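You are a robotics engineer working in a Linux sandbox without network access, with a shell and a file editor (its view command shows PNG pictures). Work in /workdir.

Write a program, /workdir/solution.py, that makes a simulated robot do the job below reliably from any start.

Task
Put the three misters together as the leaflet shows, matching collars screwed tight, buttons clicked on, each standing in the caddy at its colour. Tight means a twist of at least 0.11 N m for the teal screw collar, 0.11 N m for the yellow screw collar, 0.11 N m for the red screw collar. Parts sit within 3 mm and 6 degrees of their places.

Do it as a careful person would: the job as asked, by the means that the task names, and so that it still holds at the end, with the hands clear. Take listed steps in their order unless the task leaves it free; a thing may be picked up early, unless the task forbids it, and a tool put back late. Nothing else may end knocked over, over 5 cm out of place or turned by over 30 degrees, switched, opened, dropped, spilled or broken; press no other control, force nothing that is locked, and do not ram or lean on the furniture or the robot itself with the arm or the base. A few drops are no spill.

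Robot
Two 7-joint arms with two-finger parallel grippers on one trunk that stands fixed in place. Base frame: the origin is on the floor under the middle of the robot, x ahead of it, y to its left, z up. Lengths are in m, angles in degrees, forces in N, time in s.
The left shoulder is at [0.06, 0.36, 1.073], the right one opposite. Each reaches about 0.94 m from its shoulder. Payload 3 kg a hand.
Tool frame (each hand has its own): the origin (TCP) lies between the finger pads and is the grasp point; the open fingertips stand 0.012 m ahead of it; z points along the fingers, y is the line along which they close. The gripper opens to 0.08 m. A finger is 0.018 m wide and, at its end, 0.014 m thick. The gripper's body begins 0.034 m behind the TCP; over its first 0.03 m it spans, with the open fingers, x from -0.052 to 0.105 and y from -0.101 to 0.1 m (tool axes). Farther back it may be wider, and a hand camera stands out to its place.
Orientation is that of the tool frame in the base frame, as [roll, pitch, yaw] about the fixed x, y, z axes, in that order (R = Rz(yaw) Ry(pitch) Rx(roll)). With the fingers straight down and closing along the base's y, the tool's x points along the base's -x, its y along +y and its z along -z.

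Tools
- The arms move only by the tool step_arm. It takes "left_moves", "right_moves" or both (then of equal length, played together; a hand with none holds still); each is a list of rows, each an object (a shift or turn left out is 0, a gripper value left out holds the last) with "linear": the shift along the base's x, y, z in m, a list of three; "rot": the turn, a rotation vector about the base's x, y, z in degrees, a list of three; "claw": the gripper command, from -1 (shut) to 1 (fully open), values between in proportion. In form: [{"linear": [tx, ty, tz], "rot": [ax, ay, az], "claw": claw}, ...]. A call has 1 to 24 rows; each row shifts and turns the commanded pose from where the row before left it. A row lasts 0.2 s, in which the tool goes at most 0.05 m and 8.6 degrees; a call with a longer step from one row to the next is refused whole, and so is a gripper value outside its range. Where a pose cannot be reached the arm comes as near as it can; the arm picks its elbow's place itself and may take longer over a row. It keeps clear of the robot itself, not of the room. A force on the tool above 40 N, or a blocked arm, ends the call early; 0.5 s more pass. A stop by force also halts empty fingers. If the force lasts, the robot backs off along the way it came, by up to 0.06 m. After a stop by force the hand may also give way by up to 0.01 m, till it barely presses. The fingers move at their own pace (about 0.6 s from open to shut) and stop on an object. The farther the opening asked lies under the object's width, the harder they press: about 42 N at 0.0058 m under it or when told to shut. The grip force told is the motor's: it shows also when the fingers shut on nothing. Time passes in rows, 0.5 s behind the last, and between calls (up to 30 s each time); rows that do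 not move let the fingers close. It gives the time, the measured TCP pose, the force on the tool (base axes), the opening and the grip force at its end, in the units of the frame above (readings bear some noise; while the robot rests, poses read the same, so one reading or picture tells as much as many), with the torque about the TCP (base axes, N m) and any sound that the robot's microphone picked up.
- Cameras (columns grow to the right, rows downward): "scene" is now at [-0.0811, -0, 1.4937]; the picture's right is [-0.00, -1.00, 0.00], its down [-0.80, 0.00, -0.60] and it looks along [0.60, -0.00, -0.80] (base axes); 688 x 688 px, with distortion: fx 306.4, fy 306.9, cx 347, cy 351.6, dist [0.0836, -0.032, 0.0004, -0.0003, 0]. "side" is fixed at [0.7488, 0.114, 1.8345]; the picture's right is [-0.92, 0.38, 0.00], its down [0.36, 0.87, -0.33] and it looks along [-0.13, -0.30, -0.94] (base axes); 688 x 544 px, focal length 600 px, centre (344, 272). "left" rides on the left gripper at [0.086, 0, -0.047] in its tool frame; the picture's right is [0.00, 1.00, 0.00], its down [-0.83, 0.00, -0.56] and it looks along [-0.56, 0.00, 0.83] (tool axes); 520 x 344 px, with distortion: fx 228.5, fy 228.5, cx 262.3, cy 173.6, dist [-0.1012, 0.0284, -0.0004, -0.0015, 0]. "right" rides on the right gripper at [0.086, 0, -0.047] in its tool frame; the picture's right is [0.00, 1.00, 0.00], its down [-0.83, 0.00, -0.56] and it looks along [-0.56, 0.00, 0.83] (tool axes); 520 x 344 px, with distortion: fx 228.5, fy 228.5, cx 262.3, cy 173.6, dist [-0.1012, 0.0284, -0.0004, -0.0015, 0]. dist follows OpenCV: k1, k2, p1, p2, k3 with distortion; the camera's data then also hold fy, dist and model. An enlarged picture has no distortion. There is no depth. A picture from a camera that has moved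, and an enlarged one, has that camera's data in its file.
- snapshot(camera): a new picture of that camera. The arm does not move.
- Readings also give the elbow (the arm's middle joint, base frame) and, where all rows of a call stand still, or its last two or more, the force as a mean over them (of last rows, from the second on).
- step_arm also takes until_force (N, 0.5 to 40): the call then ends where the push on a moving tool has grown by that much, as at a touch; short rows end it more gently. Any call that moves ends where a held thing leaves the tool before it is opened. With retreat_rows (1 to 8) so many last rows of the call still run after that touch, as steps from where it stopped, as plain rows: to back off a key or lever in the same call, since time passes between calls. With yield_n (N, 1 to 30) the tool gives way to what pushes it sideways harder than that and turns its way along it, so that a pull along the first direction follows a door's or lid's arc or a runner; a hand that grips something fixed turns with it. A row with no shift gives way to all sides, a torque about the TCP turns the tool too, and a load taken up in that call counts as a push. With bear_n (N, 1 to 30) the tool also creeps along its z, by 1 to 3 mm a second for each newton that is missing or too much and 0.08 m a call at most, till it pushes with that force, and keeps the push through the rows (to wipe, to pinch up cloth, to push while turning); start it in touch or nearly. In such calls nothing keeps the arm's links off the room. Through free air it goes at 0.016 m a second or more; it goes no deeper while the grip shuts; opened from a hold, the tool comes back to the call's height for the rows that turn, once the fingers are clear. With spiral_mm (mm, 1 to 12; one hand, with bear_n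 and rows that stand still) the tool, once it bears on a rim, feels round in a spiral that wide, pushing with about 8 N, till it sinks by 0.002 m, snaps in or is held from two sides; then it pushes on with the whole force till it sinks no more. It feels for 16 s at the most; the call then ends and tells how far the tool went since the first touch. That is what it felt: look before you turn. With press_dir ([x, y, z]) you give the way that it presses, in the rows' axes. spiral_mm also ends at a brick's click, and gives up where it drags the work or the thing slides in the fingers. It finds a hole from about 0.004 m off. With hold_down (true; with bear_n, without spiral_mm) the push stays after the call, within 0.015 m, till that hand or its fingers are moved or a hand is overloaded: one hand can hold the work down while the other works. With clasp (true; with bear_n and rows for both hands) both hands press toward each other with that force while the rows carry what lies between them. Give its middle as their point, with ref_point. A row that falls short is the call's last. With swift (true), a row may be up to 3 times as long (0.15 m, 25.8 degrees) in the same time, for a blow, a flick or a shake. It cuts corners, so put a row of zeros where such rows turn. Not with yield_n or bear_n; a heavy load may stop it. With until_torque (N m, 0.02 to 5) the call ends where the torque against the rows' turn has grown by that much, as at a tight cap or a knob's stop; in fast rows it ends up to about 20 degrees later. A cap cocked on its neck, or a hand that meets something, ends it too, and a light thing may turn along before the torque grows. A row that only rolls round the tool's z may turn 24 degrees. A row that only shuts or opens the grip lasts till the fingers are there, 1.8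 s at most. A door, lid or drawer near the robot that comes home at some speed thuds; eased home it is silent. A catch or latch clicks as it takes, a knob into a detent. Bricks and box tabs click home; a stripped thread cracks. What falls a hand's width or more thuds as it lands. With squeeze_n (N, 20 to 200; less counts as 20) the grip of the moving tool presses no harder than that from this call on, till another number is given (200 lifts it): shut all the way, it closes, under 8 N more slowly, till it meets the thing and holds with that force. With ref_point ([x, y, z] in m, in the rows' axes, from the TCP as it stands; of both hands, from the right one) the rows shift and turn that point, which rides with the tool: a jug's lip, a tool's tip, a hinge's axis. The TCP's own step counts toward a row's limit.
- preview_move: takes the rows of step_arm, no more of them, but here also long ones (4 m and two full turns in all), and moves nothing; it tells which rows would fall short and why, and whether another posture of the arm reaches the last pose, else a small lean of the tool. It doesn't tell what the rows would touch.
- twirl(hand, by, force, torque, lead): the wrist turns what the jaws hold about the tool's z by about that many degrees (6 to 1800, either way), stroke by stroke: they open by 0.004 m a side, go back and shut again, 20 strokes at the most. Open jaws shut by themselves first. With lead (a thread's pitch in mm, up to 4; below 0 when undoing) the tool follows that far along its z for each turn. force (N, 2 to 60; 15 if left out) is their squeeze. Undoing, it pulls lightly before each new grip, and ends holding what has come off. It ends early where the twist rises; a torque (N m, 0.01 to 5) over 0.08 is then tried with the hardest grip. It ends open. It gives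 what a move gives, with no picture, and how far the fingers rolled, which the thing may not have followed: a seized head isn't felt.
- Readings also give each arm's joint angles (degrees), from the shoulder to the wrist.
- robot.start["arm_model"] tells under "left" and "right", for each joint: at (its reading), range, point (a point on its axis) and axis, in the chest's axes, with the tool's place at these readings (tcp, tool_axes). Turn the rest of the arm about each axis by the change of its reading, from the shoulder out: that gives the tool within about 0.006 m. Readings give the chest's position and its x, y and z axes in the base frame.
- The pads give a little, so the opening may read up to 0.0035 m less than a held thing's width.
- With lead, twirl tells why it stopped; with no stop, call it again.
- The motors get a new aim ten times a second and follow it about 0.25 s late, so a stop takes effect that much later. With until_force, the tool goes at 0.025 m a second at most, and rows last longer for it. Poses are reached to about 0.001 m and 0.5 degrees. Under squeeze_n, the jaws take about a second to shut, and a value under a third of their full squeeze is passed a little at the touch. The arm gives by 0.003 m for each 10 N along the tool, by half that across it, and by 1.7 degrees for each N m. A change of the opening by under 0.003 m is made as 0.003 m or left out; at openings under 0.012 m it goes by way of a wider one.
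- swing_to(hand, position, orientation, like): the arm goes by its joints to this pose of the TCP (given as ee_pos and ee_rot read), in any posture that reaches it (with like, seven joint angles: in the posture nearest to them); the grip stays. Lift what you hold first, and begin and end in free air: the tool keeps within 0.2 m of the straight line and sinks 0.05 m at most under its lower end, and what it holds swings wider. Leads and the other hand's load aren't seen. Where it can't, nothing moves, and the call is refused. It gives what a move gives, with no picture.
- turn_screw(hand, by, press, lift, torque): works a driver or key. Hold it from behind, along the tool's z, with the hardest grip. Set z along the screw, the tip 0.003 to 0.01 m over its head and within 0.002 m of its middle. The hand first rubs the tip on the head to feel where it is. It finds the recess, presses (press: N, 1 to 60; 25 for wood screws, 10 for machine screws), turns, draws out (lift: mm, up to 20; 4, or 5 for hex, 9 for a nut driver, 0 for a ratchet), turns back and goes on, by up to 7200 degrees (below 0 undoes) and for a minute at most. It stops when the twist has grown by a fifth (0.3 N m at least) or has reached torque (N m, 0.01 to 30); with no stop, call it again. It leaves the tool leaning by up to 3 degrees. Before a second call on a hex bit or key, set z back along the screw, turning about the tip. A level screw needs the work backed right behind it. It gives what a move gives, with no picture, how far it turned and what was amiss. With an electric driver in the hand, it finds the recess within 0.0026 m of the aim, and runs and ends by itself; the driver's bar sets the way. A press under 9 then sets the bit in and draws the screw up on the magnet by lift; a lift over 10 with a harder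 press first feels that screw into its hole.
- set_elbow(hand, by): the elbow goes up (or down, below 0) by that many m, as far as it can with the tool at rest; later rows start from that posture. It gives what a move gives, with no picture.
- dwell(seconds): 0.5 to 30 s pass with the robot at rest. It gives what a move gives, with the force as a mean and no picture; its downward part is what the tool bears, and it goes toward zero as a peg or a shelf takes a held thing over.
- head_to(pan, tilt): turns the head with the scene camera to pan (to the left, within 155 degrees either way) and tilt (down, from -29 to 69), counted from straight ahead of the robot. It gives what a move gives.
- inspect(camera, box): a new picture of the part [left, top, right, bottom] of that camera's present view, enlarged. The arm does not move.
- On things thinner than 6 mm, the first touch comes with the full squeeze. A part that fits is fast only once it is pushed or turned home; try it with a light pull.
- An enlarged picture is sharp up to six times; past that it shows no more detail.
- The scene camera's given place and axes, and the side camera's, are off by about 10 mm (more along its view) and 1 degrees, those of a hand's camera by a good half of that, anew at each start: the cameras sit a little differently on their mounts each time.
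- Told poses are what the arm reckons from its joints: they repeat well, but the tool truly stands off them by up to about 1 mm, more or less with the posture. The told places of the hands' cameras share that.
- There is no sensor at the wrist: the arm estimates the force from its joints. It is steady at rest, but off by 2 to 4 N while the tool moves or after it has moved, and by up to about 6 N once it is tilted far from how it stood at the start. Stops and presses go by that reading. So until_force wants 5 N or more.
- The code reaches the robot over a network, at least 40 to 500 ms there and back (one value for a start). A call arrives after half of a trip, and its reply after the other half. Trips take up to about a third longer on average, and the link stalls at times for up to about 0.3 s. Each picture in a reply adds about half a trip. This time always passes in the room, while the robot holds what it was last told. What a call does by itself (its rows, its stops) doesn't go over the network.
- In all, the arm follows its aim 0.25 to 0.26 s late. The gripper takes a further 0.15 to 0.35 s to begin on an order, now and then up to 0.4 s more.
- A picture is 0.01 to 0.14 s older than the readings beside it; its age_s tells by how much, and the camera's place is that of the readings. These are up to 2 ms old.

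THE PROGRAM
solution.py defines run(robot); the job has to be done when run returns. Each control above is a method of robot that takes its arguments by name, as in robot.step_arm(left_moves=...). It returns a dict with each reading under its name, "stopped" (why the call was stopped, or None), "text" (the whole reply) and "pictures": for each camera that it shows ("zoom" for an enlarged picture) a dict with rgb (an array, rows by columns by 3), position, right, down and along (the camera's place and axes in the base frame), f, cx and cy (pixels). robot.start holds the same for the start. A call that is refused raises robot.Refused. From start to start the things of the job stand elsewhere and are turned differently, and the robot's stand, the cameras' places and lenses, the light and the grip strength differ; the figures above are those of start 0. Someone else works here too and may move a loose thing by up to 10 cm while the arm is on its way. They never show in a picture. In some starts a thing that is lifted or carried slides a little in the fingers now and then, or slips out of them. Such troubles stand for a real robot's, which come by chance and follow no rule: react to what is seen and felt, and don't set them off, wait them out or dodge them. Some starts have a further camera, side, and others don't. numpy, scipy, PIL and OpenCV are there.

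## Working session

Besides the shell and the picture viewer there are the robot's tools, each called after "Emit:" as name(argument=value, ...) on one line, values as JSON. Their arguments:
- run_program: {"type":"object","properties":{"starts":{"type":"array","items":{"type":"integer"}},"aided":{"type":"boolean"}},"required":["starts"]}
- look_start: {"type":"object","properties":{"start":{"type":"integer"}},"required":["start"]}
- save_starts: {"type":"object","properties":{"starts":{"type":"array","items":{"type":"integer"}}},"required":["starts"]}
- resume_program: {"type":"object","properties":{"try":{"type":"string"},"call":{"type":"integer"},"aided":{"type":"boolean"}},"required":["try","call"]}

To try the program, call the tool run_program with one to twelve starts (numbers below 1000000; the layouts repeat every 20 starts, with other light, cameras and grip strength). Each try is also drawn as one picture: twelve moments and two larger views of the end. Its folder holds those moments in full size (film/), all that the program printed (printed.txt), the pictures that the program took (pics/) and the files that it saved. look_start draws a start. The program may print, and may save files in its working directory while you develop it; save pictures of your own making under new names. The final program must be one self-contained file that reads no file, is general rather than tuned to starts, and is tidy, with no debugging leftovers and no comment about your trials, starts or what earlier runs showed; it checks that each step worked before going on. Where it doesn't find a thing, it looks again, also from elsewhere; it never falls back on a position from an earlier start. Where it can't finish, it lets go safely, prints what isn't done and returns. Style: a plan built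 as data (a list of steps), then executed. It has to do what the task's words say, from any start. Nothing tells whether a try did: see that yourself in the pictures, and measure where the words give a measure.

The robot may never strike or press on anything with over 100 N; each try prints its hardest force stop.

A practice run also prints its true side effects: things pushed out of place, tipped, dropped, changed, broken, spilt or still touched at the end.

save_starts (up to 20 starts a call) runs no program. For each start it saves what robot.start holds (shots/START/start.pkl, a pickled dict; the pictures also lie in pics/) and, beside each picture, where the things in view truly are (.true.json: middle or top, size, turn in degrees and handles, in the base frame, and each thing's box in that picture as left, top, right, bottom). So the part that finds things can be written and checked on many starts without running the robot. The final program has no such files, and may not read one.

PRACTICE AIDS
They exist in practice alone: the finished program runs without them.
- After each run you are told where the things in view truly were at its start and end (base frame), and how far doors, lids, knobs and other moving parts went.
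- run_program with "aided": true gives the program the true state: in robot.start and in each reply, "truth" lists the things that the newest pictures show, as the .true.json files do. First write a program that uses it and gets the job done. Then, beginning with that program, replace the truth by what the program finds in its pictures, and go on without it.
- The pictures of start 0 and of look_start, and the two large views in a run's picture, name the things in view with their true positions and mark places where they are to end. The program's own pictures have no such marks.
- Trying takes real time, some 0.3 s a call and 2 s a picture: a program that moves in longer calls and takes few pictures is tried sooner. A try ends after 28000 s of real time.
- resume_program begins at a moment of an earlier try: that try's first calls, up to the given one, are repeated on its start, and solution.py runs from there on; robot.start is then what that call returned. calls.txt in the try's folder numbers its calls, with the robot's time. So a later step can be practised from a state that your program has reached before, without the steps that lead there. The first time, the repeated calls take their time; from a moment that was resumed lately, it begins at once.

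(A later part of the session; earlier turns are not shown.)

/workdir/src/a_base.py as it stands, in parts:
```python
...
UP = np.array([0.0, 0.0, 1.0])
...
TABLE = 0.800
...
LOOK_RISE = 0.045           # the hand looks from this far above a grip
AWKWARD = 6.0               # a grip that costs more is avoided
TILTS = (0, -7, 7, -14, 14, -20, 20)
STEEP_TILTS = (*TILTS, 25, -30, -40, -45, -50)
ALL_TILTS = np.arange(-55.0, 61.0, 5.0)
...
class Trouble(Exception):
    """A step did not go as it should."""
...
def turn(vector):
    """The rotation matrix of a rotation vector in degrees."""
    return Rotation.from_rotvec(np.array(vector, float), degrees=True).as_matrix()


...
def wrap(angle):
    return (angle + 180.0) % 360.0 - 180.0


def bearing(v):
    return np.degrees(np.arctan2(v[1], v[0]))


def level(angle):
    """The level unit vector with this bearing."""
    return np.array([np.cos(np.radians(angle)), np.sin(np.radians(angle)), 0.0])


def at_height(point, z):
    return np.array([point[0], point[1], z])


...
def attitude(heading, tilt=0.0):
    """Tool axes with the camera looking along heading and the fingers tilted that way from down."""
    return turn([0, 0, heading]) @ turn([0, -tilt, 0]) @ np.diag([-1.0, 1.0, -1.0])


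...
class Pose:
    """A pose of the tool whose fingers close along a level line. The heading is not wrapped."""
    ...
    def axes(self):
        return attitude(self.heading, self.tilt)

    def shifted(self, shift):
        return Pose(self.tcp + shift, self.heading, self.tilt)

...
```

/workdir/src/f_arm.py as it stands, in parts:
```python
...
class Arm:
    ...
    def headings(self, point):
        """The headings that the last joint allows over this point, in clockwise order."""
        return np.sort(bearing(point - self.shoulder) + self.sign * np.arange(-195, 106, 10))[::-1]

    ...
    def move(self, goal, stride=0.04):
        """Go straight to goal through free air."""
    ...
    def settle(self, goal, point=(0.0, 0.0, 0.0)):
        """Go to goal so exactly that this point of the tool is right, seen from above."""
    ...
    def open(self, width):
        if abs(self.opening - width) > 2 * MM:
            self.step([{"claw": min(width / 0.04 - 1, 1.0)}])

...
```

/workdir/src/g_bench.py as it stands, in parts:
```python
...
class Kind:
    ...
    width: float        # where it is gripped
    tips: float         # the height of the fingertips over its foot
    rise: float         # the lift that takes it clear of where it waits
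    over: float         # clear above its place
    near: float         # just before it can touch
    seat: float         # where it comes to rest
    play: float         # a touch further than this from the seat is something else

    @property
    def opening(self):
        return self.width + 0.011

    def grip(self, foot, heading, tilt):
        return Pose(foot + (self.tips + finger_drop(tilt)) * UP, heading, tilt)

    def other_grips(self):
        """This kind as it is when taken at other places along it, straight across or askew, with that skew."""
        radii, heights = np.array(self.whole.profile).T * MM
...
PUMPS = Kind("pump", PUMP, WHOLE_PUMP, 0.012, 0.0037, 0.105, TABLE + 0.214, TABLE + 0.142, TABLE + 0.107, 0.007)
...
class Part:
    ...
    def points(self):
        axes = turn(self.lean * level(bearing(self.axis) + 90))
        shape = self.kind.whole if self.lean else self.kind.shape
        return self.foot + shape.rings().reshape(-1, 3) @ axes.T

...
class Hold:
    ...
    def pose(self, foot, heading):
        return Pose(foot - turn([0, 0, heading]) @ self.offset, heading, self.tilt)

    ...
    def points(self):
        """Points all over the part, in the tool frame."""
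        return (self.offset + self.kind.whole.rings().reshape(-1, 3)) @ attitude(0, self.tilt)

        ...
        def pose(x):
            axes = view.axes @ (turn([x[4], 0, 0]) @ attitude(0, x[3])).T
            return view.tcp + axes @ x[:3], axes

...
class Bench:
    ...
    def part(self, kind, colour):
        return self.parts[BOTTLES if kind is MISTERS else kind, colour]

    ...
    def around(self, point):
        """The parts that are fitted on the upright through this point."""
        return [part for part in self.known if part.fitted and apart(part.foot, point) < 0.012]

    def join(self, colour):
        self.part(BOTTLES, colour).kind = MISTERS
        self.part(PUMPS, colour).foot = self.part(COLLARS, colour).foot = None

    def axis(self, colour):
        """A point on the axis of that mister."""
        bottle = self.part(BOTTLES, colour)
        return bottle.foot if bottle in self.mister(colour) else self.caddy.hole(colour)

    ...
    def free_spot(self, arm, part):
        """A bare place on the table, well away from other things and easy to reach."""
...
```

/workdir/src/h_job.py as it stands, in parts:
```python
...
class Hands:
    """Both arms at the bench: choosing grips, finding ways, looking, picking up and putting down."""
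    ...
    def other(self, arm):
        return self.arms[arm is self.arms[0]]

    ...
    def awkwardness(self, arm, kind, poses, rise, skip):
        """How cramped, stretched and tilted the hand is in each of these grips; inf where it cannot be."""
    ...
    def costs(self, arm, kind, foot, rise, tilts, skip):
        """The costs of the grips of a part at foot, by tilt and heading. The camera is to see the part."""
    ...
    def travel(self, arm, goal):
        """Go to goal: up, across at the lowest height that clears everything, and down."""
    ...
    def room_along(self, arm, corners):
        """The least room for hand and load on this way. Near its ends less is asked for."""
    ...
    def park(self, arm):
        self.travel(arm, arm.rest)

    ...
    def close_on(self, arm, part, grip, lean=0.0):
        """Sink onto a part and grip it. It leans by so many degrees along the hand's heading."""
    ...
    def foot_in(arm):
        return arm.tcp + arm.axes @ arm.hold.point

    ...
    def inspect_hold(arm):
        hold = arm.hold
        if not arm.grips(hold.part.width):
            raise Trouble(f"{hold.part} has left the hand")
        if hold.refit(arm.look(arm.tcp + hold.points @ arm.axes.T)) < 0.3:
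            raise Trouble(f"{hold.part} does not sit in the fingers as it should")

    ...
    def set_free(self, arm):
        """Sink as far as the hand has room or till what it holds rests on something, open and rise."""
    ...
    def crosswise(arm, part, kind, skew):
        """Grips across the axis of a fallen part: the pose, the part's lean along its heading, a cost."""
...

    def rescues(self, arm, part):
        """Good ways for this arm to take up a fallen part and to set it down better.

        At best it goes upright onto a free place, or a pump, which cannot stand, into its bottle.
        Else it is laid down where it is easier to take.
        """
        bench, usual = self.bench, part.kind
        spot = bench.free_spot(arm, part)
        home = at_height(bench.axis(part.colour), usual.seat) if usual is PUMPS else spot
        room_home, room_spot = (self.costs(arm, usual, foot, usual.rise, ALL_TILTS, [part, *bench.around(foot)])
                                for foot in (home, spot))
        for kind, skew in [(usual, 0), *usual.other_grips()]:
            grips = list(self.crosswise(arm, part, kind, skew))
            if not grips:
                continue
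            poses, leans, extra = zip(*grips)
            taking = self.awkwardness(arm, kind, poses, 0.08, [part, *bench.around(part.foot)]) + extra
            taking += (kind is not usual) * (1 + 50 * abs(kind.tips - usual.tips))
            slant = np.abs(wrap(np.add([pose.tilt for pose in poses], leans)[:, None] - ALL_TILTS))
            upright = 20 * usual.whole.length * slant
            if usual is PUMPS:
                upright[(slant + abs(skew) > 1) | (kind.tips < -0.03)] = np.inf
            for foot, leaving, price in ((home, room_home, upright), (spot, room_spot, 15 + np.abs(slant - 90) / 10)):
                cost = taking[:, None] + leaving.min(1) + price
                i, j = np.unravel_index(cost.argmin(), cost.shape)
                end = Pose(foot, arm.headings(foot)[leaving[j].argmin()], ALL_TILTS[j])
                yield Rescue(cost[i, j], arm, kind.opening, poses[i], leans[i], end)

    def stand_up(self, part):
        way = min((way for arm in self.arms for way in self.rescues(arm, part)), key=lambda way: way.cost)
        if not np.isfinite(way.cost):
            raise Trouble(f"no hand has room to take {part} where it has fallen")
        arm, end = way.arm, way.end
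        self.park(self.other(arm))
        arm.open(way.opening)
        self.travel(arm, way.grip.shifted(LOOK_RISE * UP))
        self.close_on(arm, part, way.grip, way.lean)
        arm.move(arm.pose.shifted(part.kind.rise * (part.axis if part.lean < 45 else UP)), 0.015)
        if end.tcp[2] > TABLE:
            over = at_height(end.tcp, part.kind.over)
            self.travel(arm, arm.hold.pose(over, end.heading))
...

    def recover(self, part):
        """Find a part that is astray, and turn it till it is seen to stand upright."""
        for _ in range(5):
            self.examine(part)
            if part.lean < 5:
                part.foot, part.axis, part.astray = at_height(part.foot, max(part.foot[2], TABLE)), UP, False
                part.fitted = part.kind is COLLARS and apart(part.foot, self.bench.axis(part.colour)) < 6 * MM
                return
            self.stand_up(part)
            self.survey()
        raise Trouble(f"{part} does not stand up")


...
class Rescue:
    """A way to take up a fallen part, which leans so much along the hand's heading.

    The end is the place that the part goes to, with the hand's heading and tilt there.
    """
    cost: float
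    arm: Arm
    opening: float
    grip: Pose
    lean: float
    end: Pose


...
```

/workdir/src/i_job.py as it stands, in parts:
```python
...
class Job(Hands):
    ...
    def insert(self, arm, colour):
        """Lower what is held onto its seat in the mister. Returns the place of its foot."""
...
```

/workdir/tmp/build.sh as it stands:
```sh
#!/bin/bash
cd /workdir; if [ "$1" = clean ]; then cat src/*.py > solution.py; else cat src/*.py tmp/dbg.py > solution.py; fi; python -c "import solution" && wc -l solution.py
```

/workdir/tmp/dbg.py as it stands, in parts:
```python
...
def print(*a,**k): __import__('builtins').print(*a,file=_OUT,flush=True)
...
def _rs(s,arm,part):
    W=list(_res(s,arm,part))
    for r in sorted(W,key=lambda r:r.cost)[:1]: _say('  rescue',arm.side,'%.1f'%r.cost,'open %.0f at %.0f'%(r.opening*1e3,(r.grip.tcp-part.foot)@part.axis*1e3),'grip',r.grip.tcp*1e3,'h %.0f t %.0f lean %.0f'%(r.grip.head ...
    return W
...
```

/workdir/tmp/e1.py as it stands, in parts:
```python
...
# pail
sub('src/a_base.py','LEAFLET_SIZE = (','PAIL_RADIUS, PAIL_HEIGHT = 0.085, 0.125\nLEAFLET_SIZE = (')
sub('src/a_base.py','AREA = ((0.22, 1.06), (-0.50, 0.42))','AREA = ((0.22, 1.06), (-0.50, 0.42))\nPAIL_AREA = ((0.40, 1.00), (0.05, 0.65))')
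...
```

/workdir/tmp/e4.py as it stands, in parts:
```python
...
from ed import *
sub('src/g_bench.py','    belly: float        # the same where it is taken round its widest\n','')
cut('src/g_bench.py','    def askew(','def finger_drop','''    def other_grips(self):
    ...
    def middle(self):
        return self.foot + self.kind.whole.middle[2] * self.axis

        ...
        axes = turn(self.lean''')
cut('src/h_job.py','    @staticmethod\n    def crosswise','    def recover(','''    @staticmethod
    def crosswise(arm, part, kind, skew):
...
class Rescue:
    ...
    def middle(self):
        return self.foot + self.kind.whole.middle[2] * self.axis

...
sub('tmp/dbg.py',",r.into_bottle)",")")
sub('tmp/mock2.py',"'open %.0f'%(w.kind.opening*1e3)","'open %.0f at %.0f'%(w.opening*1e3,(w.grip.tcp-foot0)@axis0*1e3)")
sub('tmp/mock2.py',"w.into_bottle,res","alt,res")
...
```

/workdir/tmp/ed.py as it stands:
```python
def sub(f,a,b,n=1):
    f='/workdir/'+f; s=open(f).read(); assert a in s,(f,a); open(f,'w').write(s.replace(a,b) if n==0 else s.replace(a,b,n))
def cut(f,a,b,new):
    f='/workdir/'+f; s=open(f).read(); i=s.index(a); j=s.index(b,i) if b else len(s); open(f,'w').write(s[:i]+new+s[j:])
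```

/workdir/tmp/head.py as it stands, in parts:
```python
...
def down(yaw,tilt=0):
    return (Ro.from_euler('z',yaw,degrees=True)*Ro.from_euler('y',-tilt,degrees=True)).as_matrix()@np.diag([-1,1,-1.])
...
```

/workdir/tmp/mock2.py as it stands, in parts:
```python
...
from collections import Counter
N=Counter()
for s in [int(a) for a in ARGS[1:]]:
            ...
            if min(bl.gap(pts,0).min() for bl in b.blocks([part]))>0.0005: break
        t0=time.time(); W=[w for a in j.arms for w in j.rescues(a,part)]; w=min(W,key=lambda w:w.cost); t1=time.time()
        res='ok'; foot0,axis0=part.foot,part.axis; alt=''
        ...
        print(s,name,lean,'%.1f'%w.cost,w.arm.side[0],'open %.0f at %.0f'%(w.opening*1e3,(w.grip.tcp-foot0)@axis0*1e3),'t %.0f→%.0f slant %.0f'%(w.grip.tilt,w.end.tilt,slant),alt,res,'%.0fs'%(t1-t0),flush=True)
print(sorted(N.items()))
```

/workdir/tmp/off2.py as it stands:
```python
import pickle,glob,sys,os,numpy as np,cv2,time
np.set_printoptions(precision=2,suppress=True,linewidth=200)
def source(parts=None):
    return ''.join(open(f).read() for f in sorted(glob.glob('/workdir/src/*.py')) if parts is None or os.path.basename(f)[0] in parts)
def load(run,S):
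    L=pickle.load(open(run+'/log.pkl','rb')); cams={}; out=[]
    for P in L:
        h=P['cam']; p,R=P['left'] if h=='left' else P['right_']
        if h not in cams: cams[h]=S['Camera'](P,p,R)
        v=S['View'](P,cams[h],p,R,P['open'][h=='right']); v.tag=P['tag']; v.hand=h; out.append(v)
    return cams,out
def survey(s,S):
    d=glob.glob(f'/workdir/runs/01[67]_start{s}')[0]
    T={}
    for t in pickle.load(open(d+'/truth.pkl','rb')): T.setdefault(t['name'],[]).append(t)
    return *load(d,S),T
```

```bash
cd /workdir; cat > tmp/e5.py <<'EOF'
import sys; sys.path.insert(0,'tmp')
from ed import *
cut('src/h_job.py','    def rescues(','    def recover(','''    def rescues(self, arm, part):
        """Good ways for this arm to take up a fallen part.

        At best it then goes upright onto a free place, or a pump, which cannot stand, into its
        bottle. Else it is laid down where it is easier to take.
        """
        bench, usual = self.bench, part.kind
        foot = at_height(bench.axis(part.colour), usual.seat) if usual is PUMPS else bench.free_spot(arm, part)
        leaving = self.costs(arm, usual, foot, usual.rise, ALL_TILTS, [part, *bench.around(foot)])
        for kind, skew in [(usual, 0), *usual.other_grips()]:
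            grips = list(self.crosswise(arm, part, kind, skew))
            if not grips:
                continue
            poses, leans, extra = zip(*grips)
            taking = self.awkwardness(arm, kind, poses, 0.08, [part, *bench.around(part.foot)]) + extra
            taking += (kind is not usual) * (1 + 50 * abs(kind.tips - usual.tips))
            i = taking.argmin()
            yield Rescue(taking[i] + LAYING_DOWN, arm, kind.opening, poses[i], leans[i], None)
            slant = np.abs(wrap(np.add([pose.tilt for pose in poses], leans)[:, None] - ALL_TILTS))
            cost = taking[:, None] + leaving.min(1) + 20 * usual.whole.length * slant
            if usual is PUMPS:
                cost[(slant + abs(skew) > 1) | (kind.tips < -0.03)] = np.inf
            i, j = np.unravel_index(cost.argmin(), cost.shape)
            end = Pose(foot, arm.headings(foot)[leaving[j].argmin()], ALL_TILTS[j])
            yield Rescue(cost[i, j], arm, kind.opening, poses[i], leans[i], end)

    def lying_pose(self, arm, side):
        """Where to lay down what is held, its top towards or from the heading, with room to take it again."""
        hold = arm.hold
        spot, tilt = self.bench.free_spot(arm, hold.part), np.clip(wrap(hold.tilt - 90 * side), -45, 30)
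        ends = [hold.over(spot + 0.015 * UP, heading, tilt) for heading in arm.headings(spot)]
        room = [self.room_along(arm, [end.shifted(0.1 * UP), end]) for end in ends]
        tops = [Pose(spot + 0.02 * UP + 0.4 * side * hold.kind.whole.length * level(end.heading), end.heading, -35 * side)
                for end in ends]
        later = self.awkwardness(arm, hold.kind, tops, 0.08, [hold.part])
        return ends[np.argmin(np.minimum(later, 12) - 1000 * np.minimum(room, 0.035))]

    def stand_up(self, part):
        way = min((way for arm in self.arms for way in self.rescues(arm, part)), key=lambda way: way.cost)
        if not np.isfinite(way.cost):
            raise Trouble(f"no hand has room to take {part} where it has fallen")
        arm, end = way.arm, way.end
        self.park(self.other(arm))
        arm.open(way.opening)
        self.travel(arm, way.grip.shifted(LOOK_RISE * UP))
        self.close_on(arm, part, way.grip, way.lean)
        arm.move(arm.pose.shifted(part.kind.rise * (part.axis if part.lean < 45 else UP)), 0.015)
        if end is None:
            self.travel(arm, self.lying_pose(arm, np.sign(way.lean)))
        elif part.kind is PUMPS:
            over = at_height(end.tcp, PUMPS.over)
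            self.travel(arm, arm.hold.pose(over, end.heading))
            self.inspect_hold(arm)
            arm.settle(arm.hold.pose(over, end.heading), arm.hold.point)
        else:
            self.travel(arm, arm.hold.over(end.tcp + 0.03 * UP, end.heading, end.tilt))
        self.set_free(arm)

''')
sub('src/h_job.py','''    The end is the place that the part goes to, with the hand's heading and tilt there.
''','''    The end is where the part goes upright, with the hand's heading and tilt there, or None to lay it down.
''')
sub('src/g_bench.py','''    @property
    def point(self):''','''    def over(self, place, heading, tilt):
        """The pose that brings the part's lowest point to the height of this place, and its middle above it."""
        load = self.points @ attitude(heading, tilt).T
        return Pose(place - at_height((load.max(0) + load.min(0)) / 2, load[:, 2].min()), heading, tilt)

    @property
    def point(self):''')
sub('src/a_base.py','TILTS = (0,','LAYING_DOWN = 18.0          # the cost of laying a fallen part down elsewhere before standing it up\nTILTS = (0,')
sub('tmp/dbg.py',"'end',r.end.tcp*1e3,'h %.0f t %.0f'%(r.end.heading,r.end.tilt))","'end',r.end and (r.end.tcp*1e3,'h %.0f t %.0f'%(r.end.heading,r.end.tilt)))")
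cut('tmp/mock2.py',"        t0=time.time(); W=","print(sorted(N",'''        out=[]
        for rnd in range(4):
            w=min((w for a in j.arms for w in j.rescues(a,part)),key=lambda w:w.cost); foot0,axis0=part.foot,part.axis
            out.append('%.0f%s@%.0f t%.0f%s'%(w.cost,w.arm.side[0],(w.grip.tcp-foot0)@axis0*1e3,w.grip.tilt,'→%.0f'%w.end.tilt if w.end else ' lay'))
            j.rescues=lambda a,p:[w]
            try: j.stand_up(part)
            except Trouble as e: res=str(e)[:14]; break
            finally: del j.rescues
            part.foot,part.axis=LANDED; lean=part.lean
            if lean<(35 if sh.length<.03 else 12): res='up%d'%rnd; break
            mid=part.foot+part.axis*sh.middle[2]; part.axis=turn((84 if name=='pump' else 90)*level(bearing(part.axis)+90))@UP; part.foot=mid-part.axis*sh.middle[2]; part.foot[2]+=TABLE-part.points[:,2].min()
        else: res='endless'
        N[name,res]+=1; print(s,name,' | '.join(out),res,flush=True)
''')
sub('tmp/mock2.py','N=Counter()','''N=Counter(); LANDED=[0,0]; _sf=Hands.set_free
def sf(s,arm): LANDED[:]=s.foot_in(arm),arm.axes@attitude(0,arm.hold.tilt).T@UP; _sf(s,arm)
Hands.set_free=sf''')
EOF
python tmp/e5.py; tmp/build.sh
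(timeout 570 python tmp/mock2.py pump,body,collar 0 2 4 6 8 10 > tmp/m2a.txt 2>&1 &  timeout 570 python tmp/mock2.py pump,body,button 9 12 15 17 19 1 > tmp/m2b.txt 2>&1; wait); cat tmp/m2a.txt tmp/m2b.txt
```

```text
2248 solution.py
0 pump 27l@-9 t21 lay | 7l@18 t-24→60 up1
0 pump 23r@-58 t-1 lay | 25r@-32 t16 lay | 20r@14 t1 lay | 6l@18 t-24→60 up3
0 body 10l@120 t-35→55 up0
0 body 19r@66 t-30→60 up0
0 collar 27r@8 t5 lay | 18r@12 t0 lay | 9r@18 t-50→30 up2
0 collar 18r@12 t-0 lay | 9r@18 t-50→30 up1
2 pump 27l@-9 t21 lay | 7l@18 t-24→60 up1
2 pump infr@9 t11 lay no hand has ro
2 body 31l@8 t30 lay | 24l@35 t10 lay | 23r@35 t0 lay | 19r@120 t35→-55 up3
2 body 19l@99 t0 lay | 10l@66 t-30→60 the left arm h
2 collar 15l@13 t30→-45 up0
2 collar 21r@2 t0 lay | 16r@14 t10→-45 up1
4 pump 27l@-10 t-26 lay | 6r@18 t-24→60 up1
4 pump infr@19 t-54 lay no hand has ro
4 body 27l@61 t-5 lay | 5l@105 t-50→40 up1
4 body 4r@104 t-35→55 up0
4 collar 23l@1 t-10 lay | 14l@15 t20→-45 up1
4 collar 21r@2 t0 lay | 11l@17 t30→-45 up1
6 pump 31l@-9 t-36 lay | 6l@18 t-24→60 up1
6 pump 30r@-4 t14 lay | 6l@18 t-24→60 up1
6 body 23l@116 t5 lay | 5r@104 t-30→60 up1
6 body infr@99 t-5 lay no hand has ro
6 collar 21r@2 t0 lay | 19r@12 t-0 lay | 10r@18 t-50→30 up2
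6 collar infr@18 t-55 lay no hand has ro
8 pump 27l@-9 t11 lay | 6r@18 t-24→60 up1
8 pump 29r@-57 t6 lay | 6l@18 t29→-55 up1
8 body 23r@35 t5 lay | 4r@105 t-50→40 up1
8 body 6r@121 t-50→40 up0
8 collar 23r@0 t15 lay | 9r@18 t-50→30 up1
8 collar 21r@2 t0 lay | 9r@18 t-50→30 up1
10 pump infr@19 t-54 lay no hand has ro
10 pump 31l@22 t-49 lay | 6l@18 t-24→60 up1
10 body 26l@8 t-25 lay | 14r@66 t-30→60 up1
10 body 27r@88 t0 lay | 4r@105 t-50→40 up1
10 collar 26l@-1 t30 lay | 11l@18 t-50→30 up1
10 collar 21r@2 t0 lay | 20r@12 t10 lay | 19l@12 t0→-45 | 20l@12 t-10 lay endless
[(('body', 'no hand has ro'), 1), (('body', 'the left arm h'), 1), (('body', 'up0'), 4), (('body', 'up1'), 5), (('body', 'up3'), 1), (('collar', 'endless'), 1), (('collar', 'no hand has ro'), 1), (('collar', 'up0'), 1), (('collar', 'up1'), 7), (('collar', 'up2'), 2), (('pump', 'no hand has ro'), 3), (('pump', 'up1'), 8), (('pump', 'up3'), 1)]
9 pump infr@19 t-54 lay no hand has ro
9 pump infr@9 t11 lay no hand has ro
9 body 5r@104 t-30→60 up0
9 body infr@99 t-5 lay no hand has ro
9 button infr@-1 t-50 lay no hand has ro
9 button 22l@0 t0 lay | 16l@14 t10→-45 up1
12 pump 30r@-83 t49 lay | 23r@-8 t11 lay | 6r@18 t-24→60 up2
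12 pump 27l@-10 t26 lay | 6l@18 t-24→60 up1
12 body 23r@35 t5 lay | 6r@105 t-45→45 up1
12 body 24r@8 t-0 lay | 23r@35 t0 lay | 11r@121 t-45→45 up2
12 button 34r@8 t20 lay | 19r@13 t30→-45 up1
12 button infr@-1 t-50 lay no hand has ro
15 pump 26l@18 t-4 lay | 6r@18 t-24→60 up1
15 pump infr@12 t-51 lay no hand has ro
15 body 19r@99 t0 lay | 5r@105 t-50→40 up1
15 body 10r@66 t-30→60 up0
15 button 32l@-6 t-45 lay | 15l@15 t20→-45 up1
15 button 25r@14 t-50→30 up0
17 pump infr@12 t-51 lay no hand has ro
17 pump infr@13 t-21 lay no hand has ro
17 body infr@99 t-5 lay no hand has ro
17 body 18l@99 t0 lay | 8l@93 t-30→60 up1
17 button 24r@-2 t15 lay | 15r@17 t-35→30 up1
17 button 15r@15 t20→-45 up0
19 pump 24l@-8 t26 lay | 6r@18 t-24→60 up1
19 pump 19l@14 t-1 lay | 6l@18 t-24→60 up1
19 body 22r@61 t5 lay | 4r@105 t-50→40 up1
19 body 25l@8 t25 lay | 7r@121 t-50→40 up1
19 button 21r@0 t0 lay | 12l@17 t30→-45 up1
19 button infr@12 t-50 lay no hand has ro
1 pump 24r@-8 t16 lay | 6r@18 t-24→60 up1
1 pump 22l@8 t11 lay | 6r@18 t-24→60 up1
1 body 5r@104 t-35→55 up0
1 body 22r@35 t0 lay | 10r@66 t-30→60 up1
1 button infr@18 t-50 lay no hand has ro
1 button 18r@18 t-50→30 up0
[(('body', 'no hand has ro'), 2), (('body', 'up0'), 3), (('body', 'up1'), 6), (('body', 'up2'), 1), (('button', 'no hand has ro'), 4), (('button', 'up0'), 3), (('button', 'up1'), 5), (('pump', 'no hand has ro'), 5), (('pump', 'up1'), 6), (('pump', 'up2'), 1)]
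```

```bash
cd /workdir; (timeout 500 python tmp/mock.py 2 5 7 9 12 > tmp/m2a.txt 2>&1 &  timeout 500 python tmp/mock.py 17 18 8 16 1 > tmp/m2b.txt 2>&1; wait); cat tmp/m2a.txt tmp/m2b.txt; tmp/build.sh
```

```text
== 2 []
All three misters are put together and stand in the caddy.
    | 19s cpu, 564s robot
== 5 []
All three misters are put together and stand in the caddy.
    | 26s cpu, 603s robot
== 7 []
All three misters are put together and stand in the caddy.
    | 22s cpu, 598s robot
== 9 []
All three misters are put together and stand in the caddy.
    | 24s cpu, 561s robot
== 12 []
All three misters are put together and stand in the caddy.
    | 26s cpu, 584s robot
== 17 []
All three misters are put together and stand in the caddy.
    | 24s cpu, 592s robot
== 18 []
All three misters are put together and stand in the caddy.
    | 26s cpu, 609s robot
== 8 []
All three misters are put together and stand in the caddy.
   co!:9.9r-45 149r14 co:5.2r14 79r14 79r14 79r14 79r14 80r14 80r14 80r14 80r14 80r14 | 26s cpu, 745s robot
== 16 []
All three misters are put together and stand in the caddy.
   co!:11.7r25 | 27s cpu, 593s robot
== 1 []
All three misters are put together and stand in the caddy.
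   co:6.4r20 | 28s cpu, 656s robot
2248 solution.py
```

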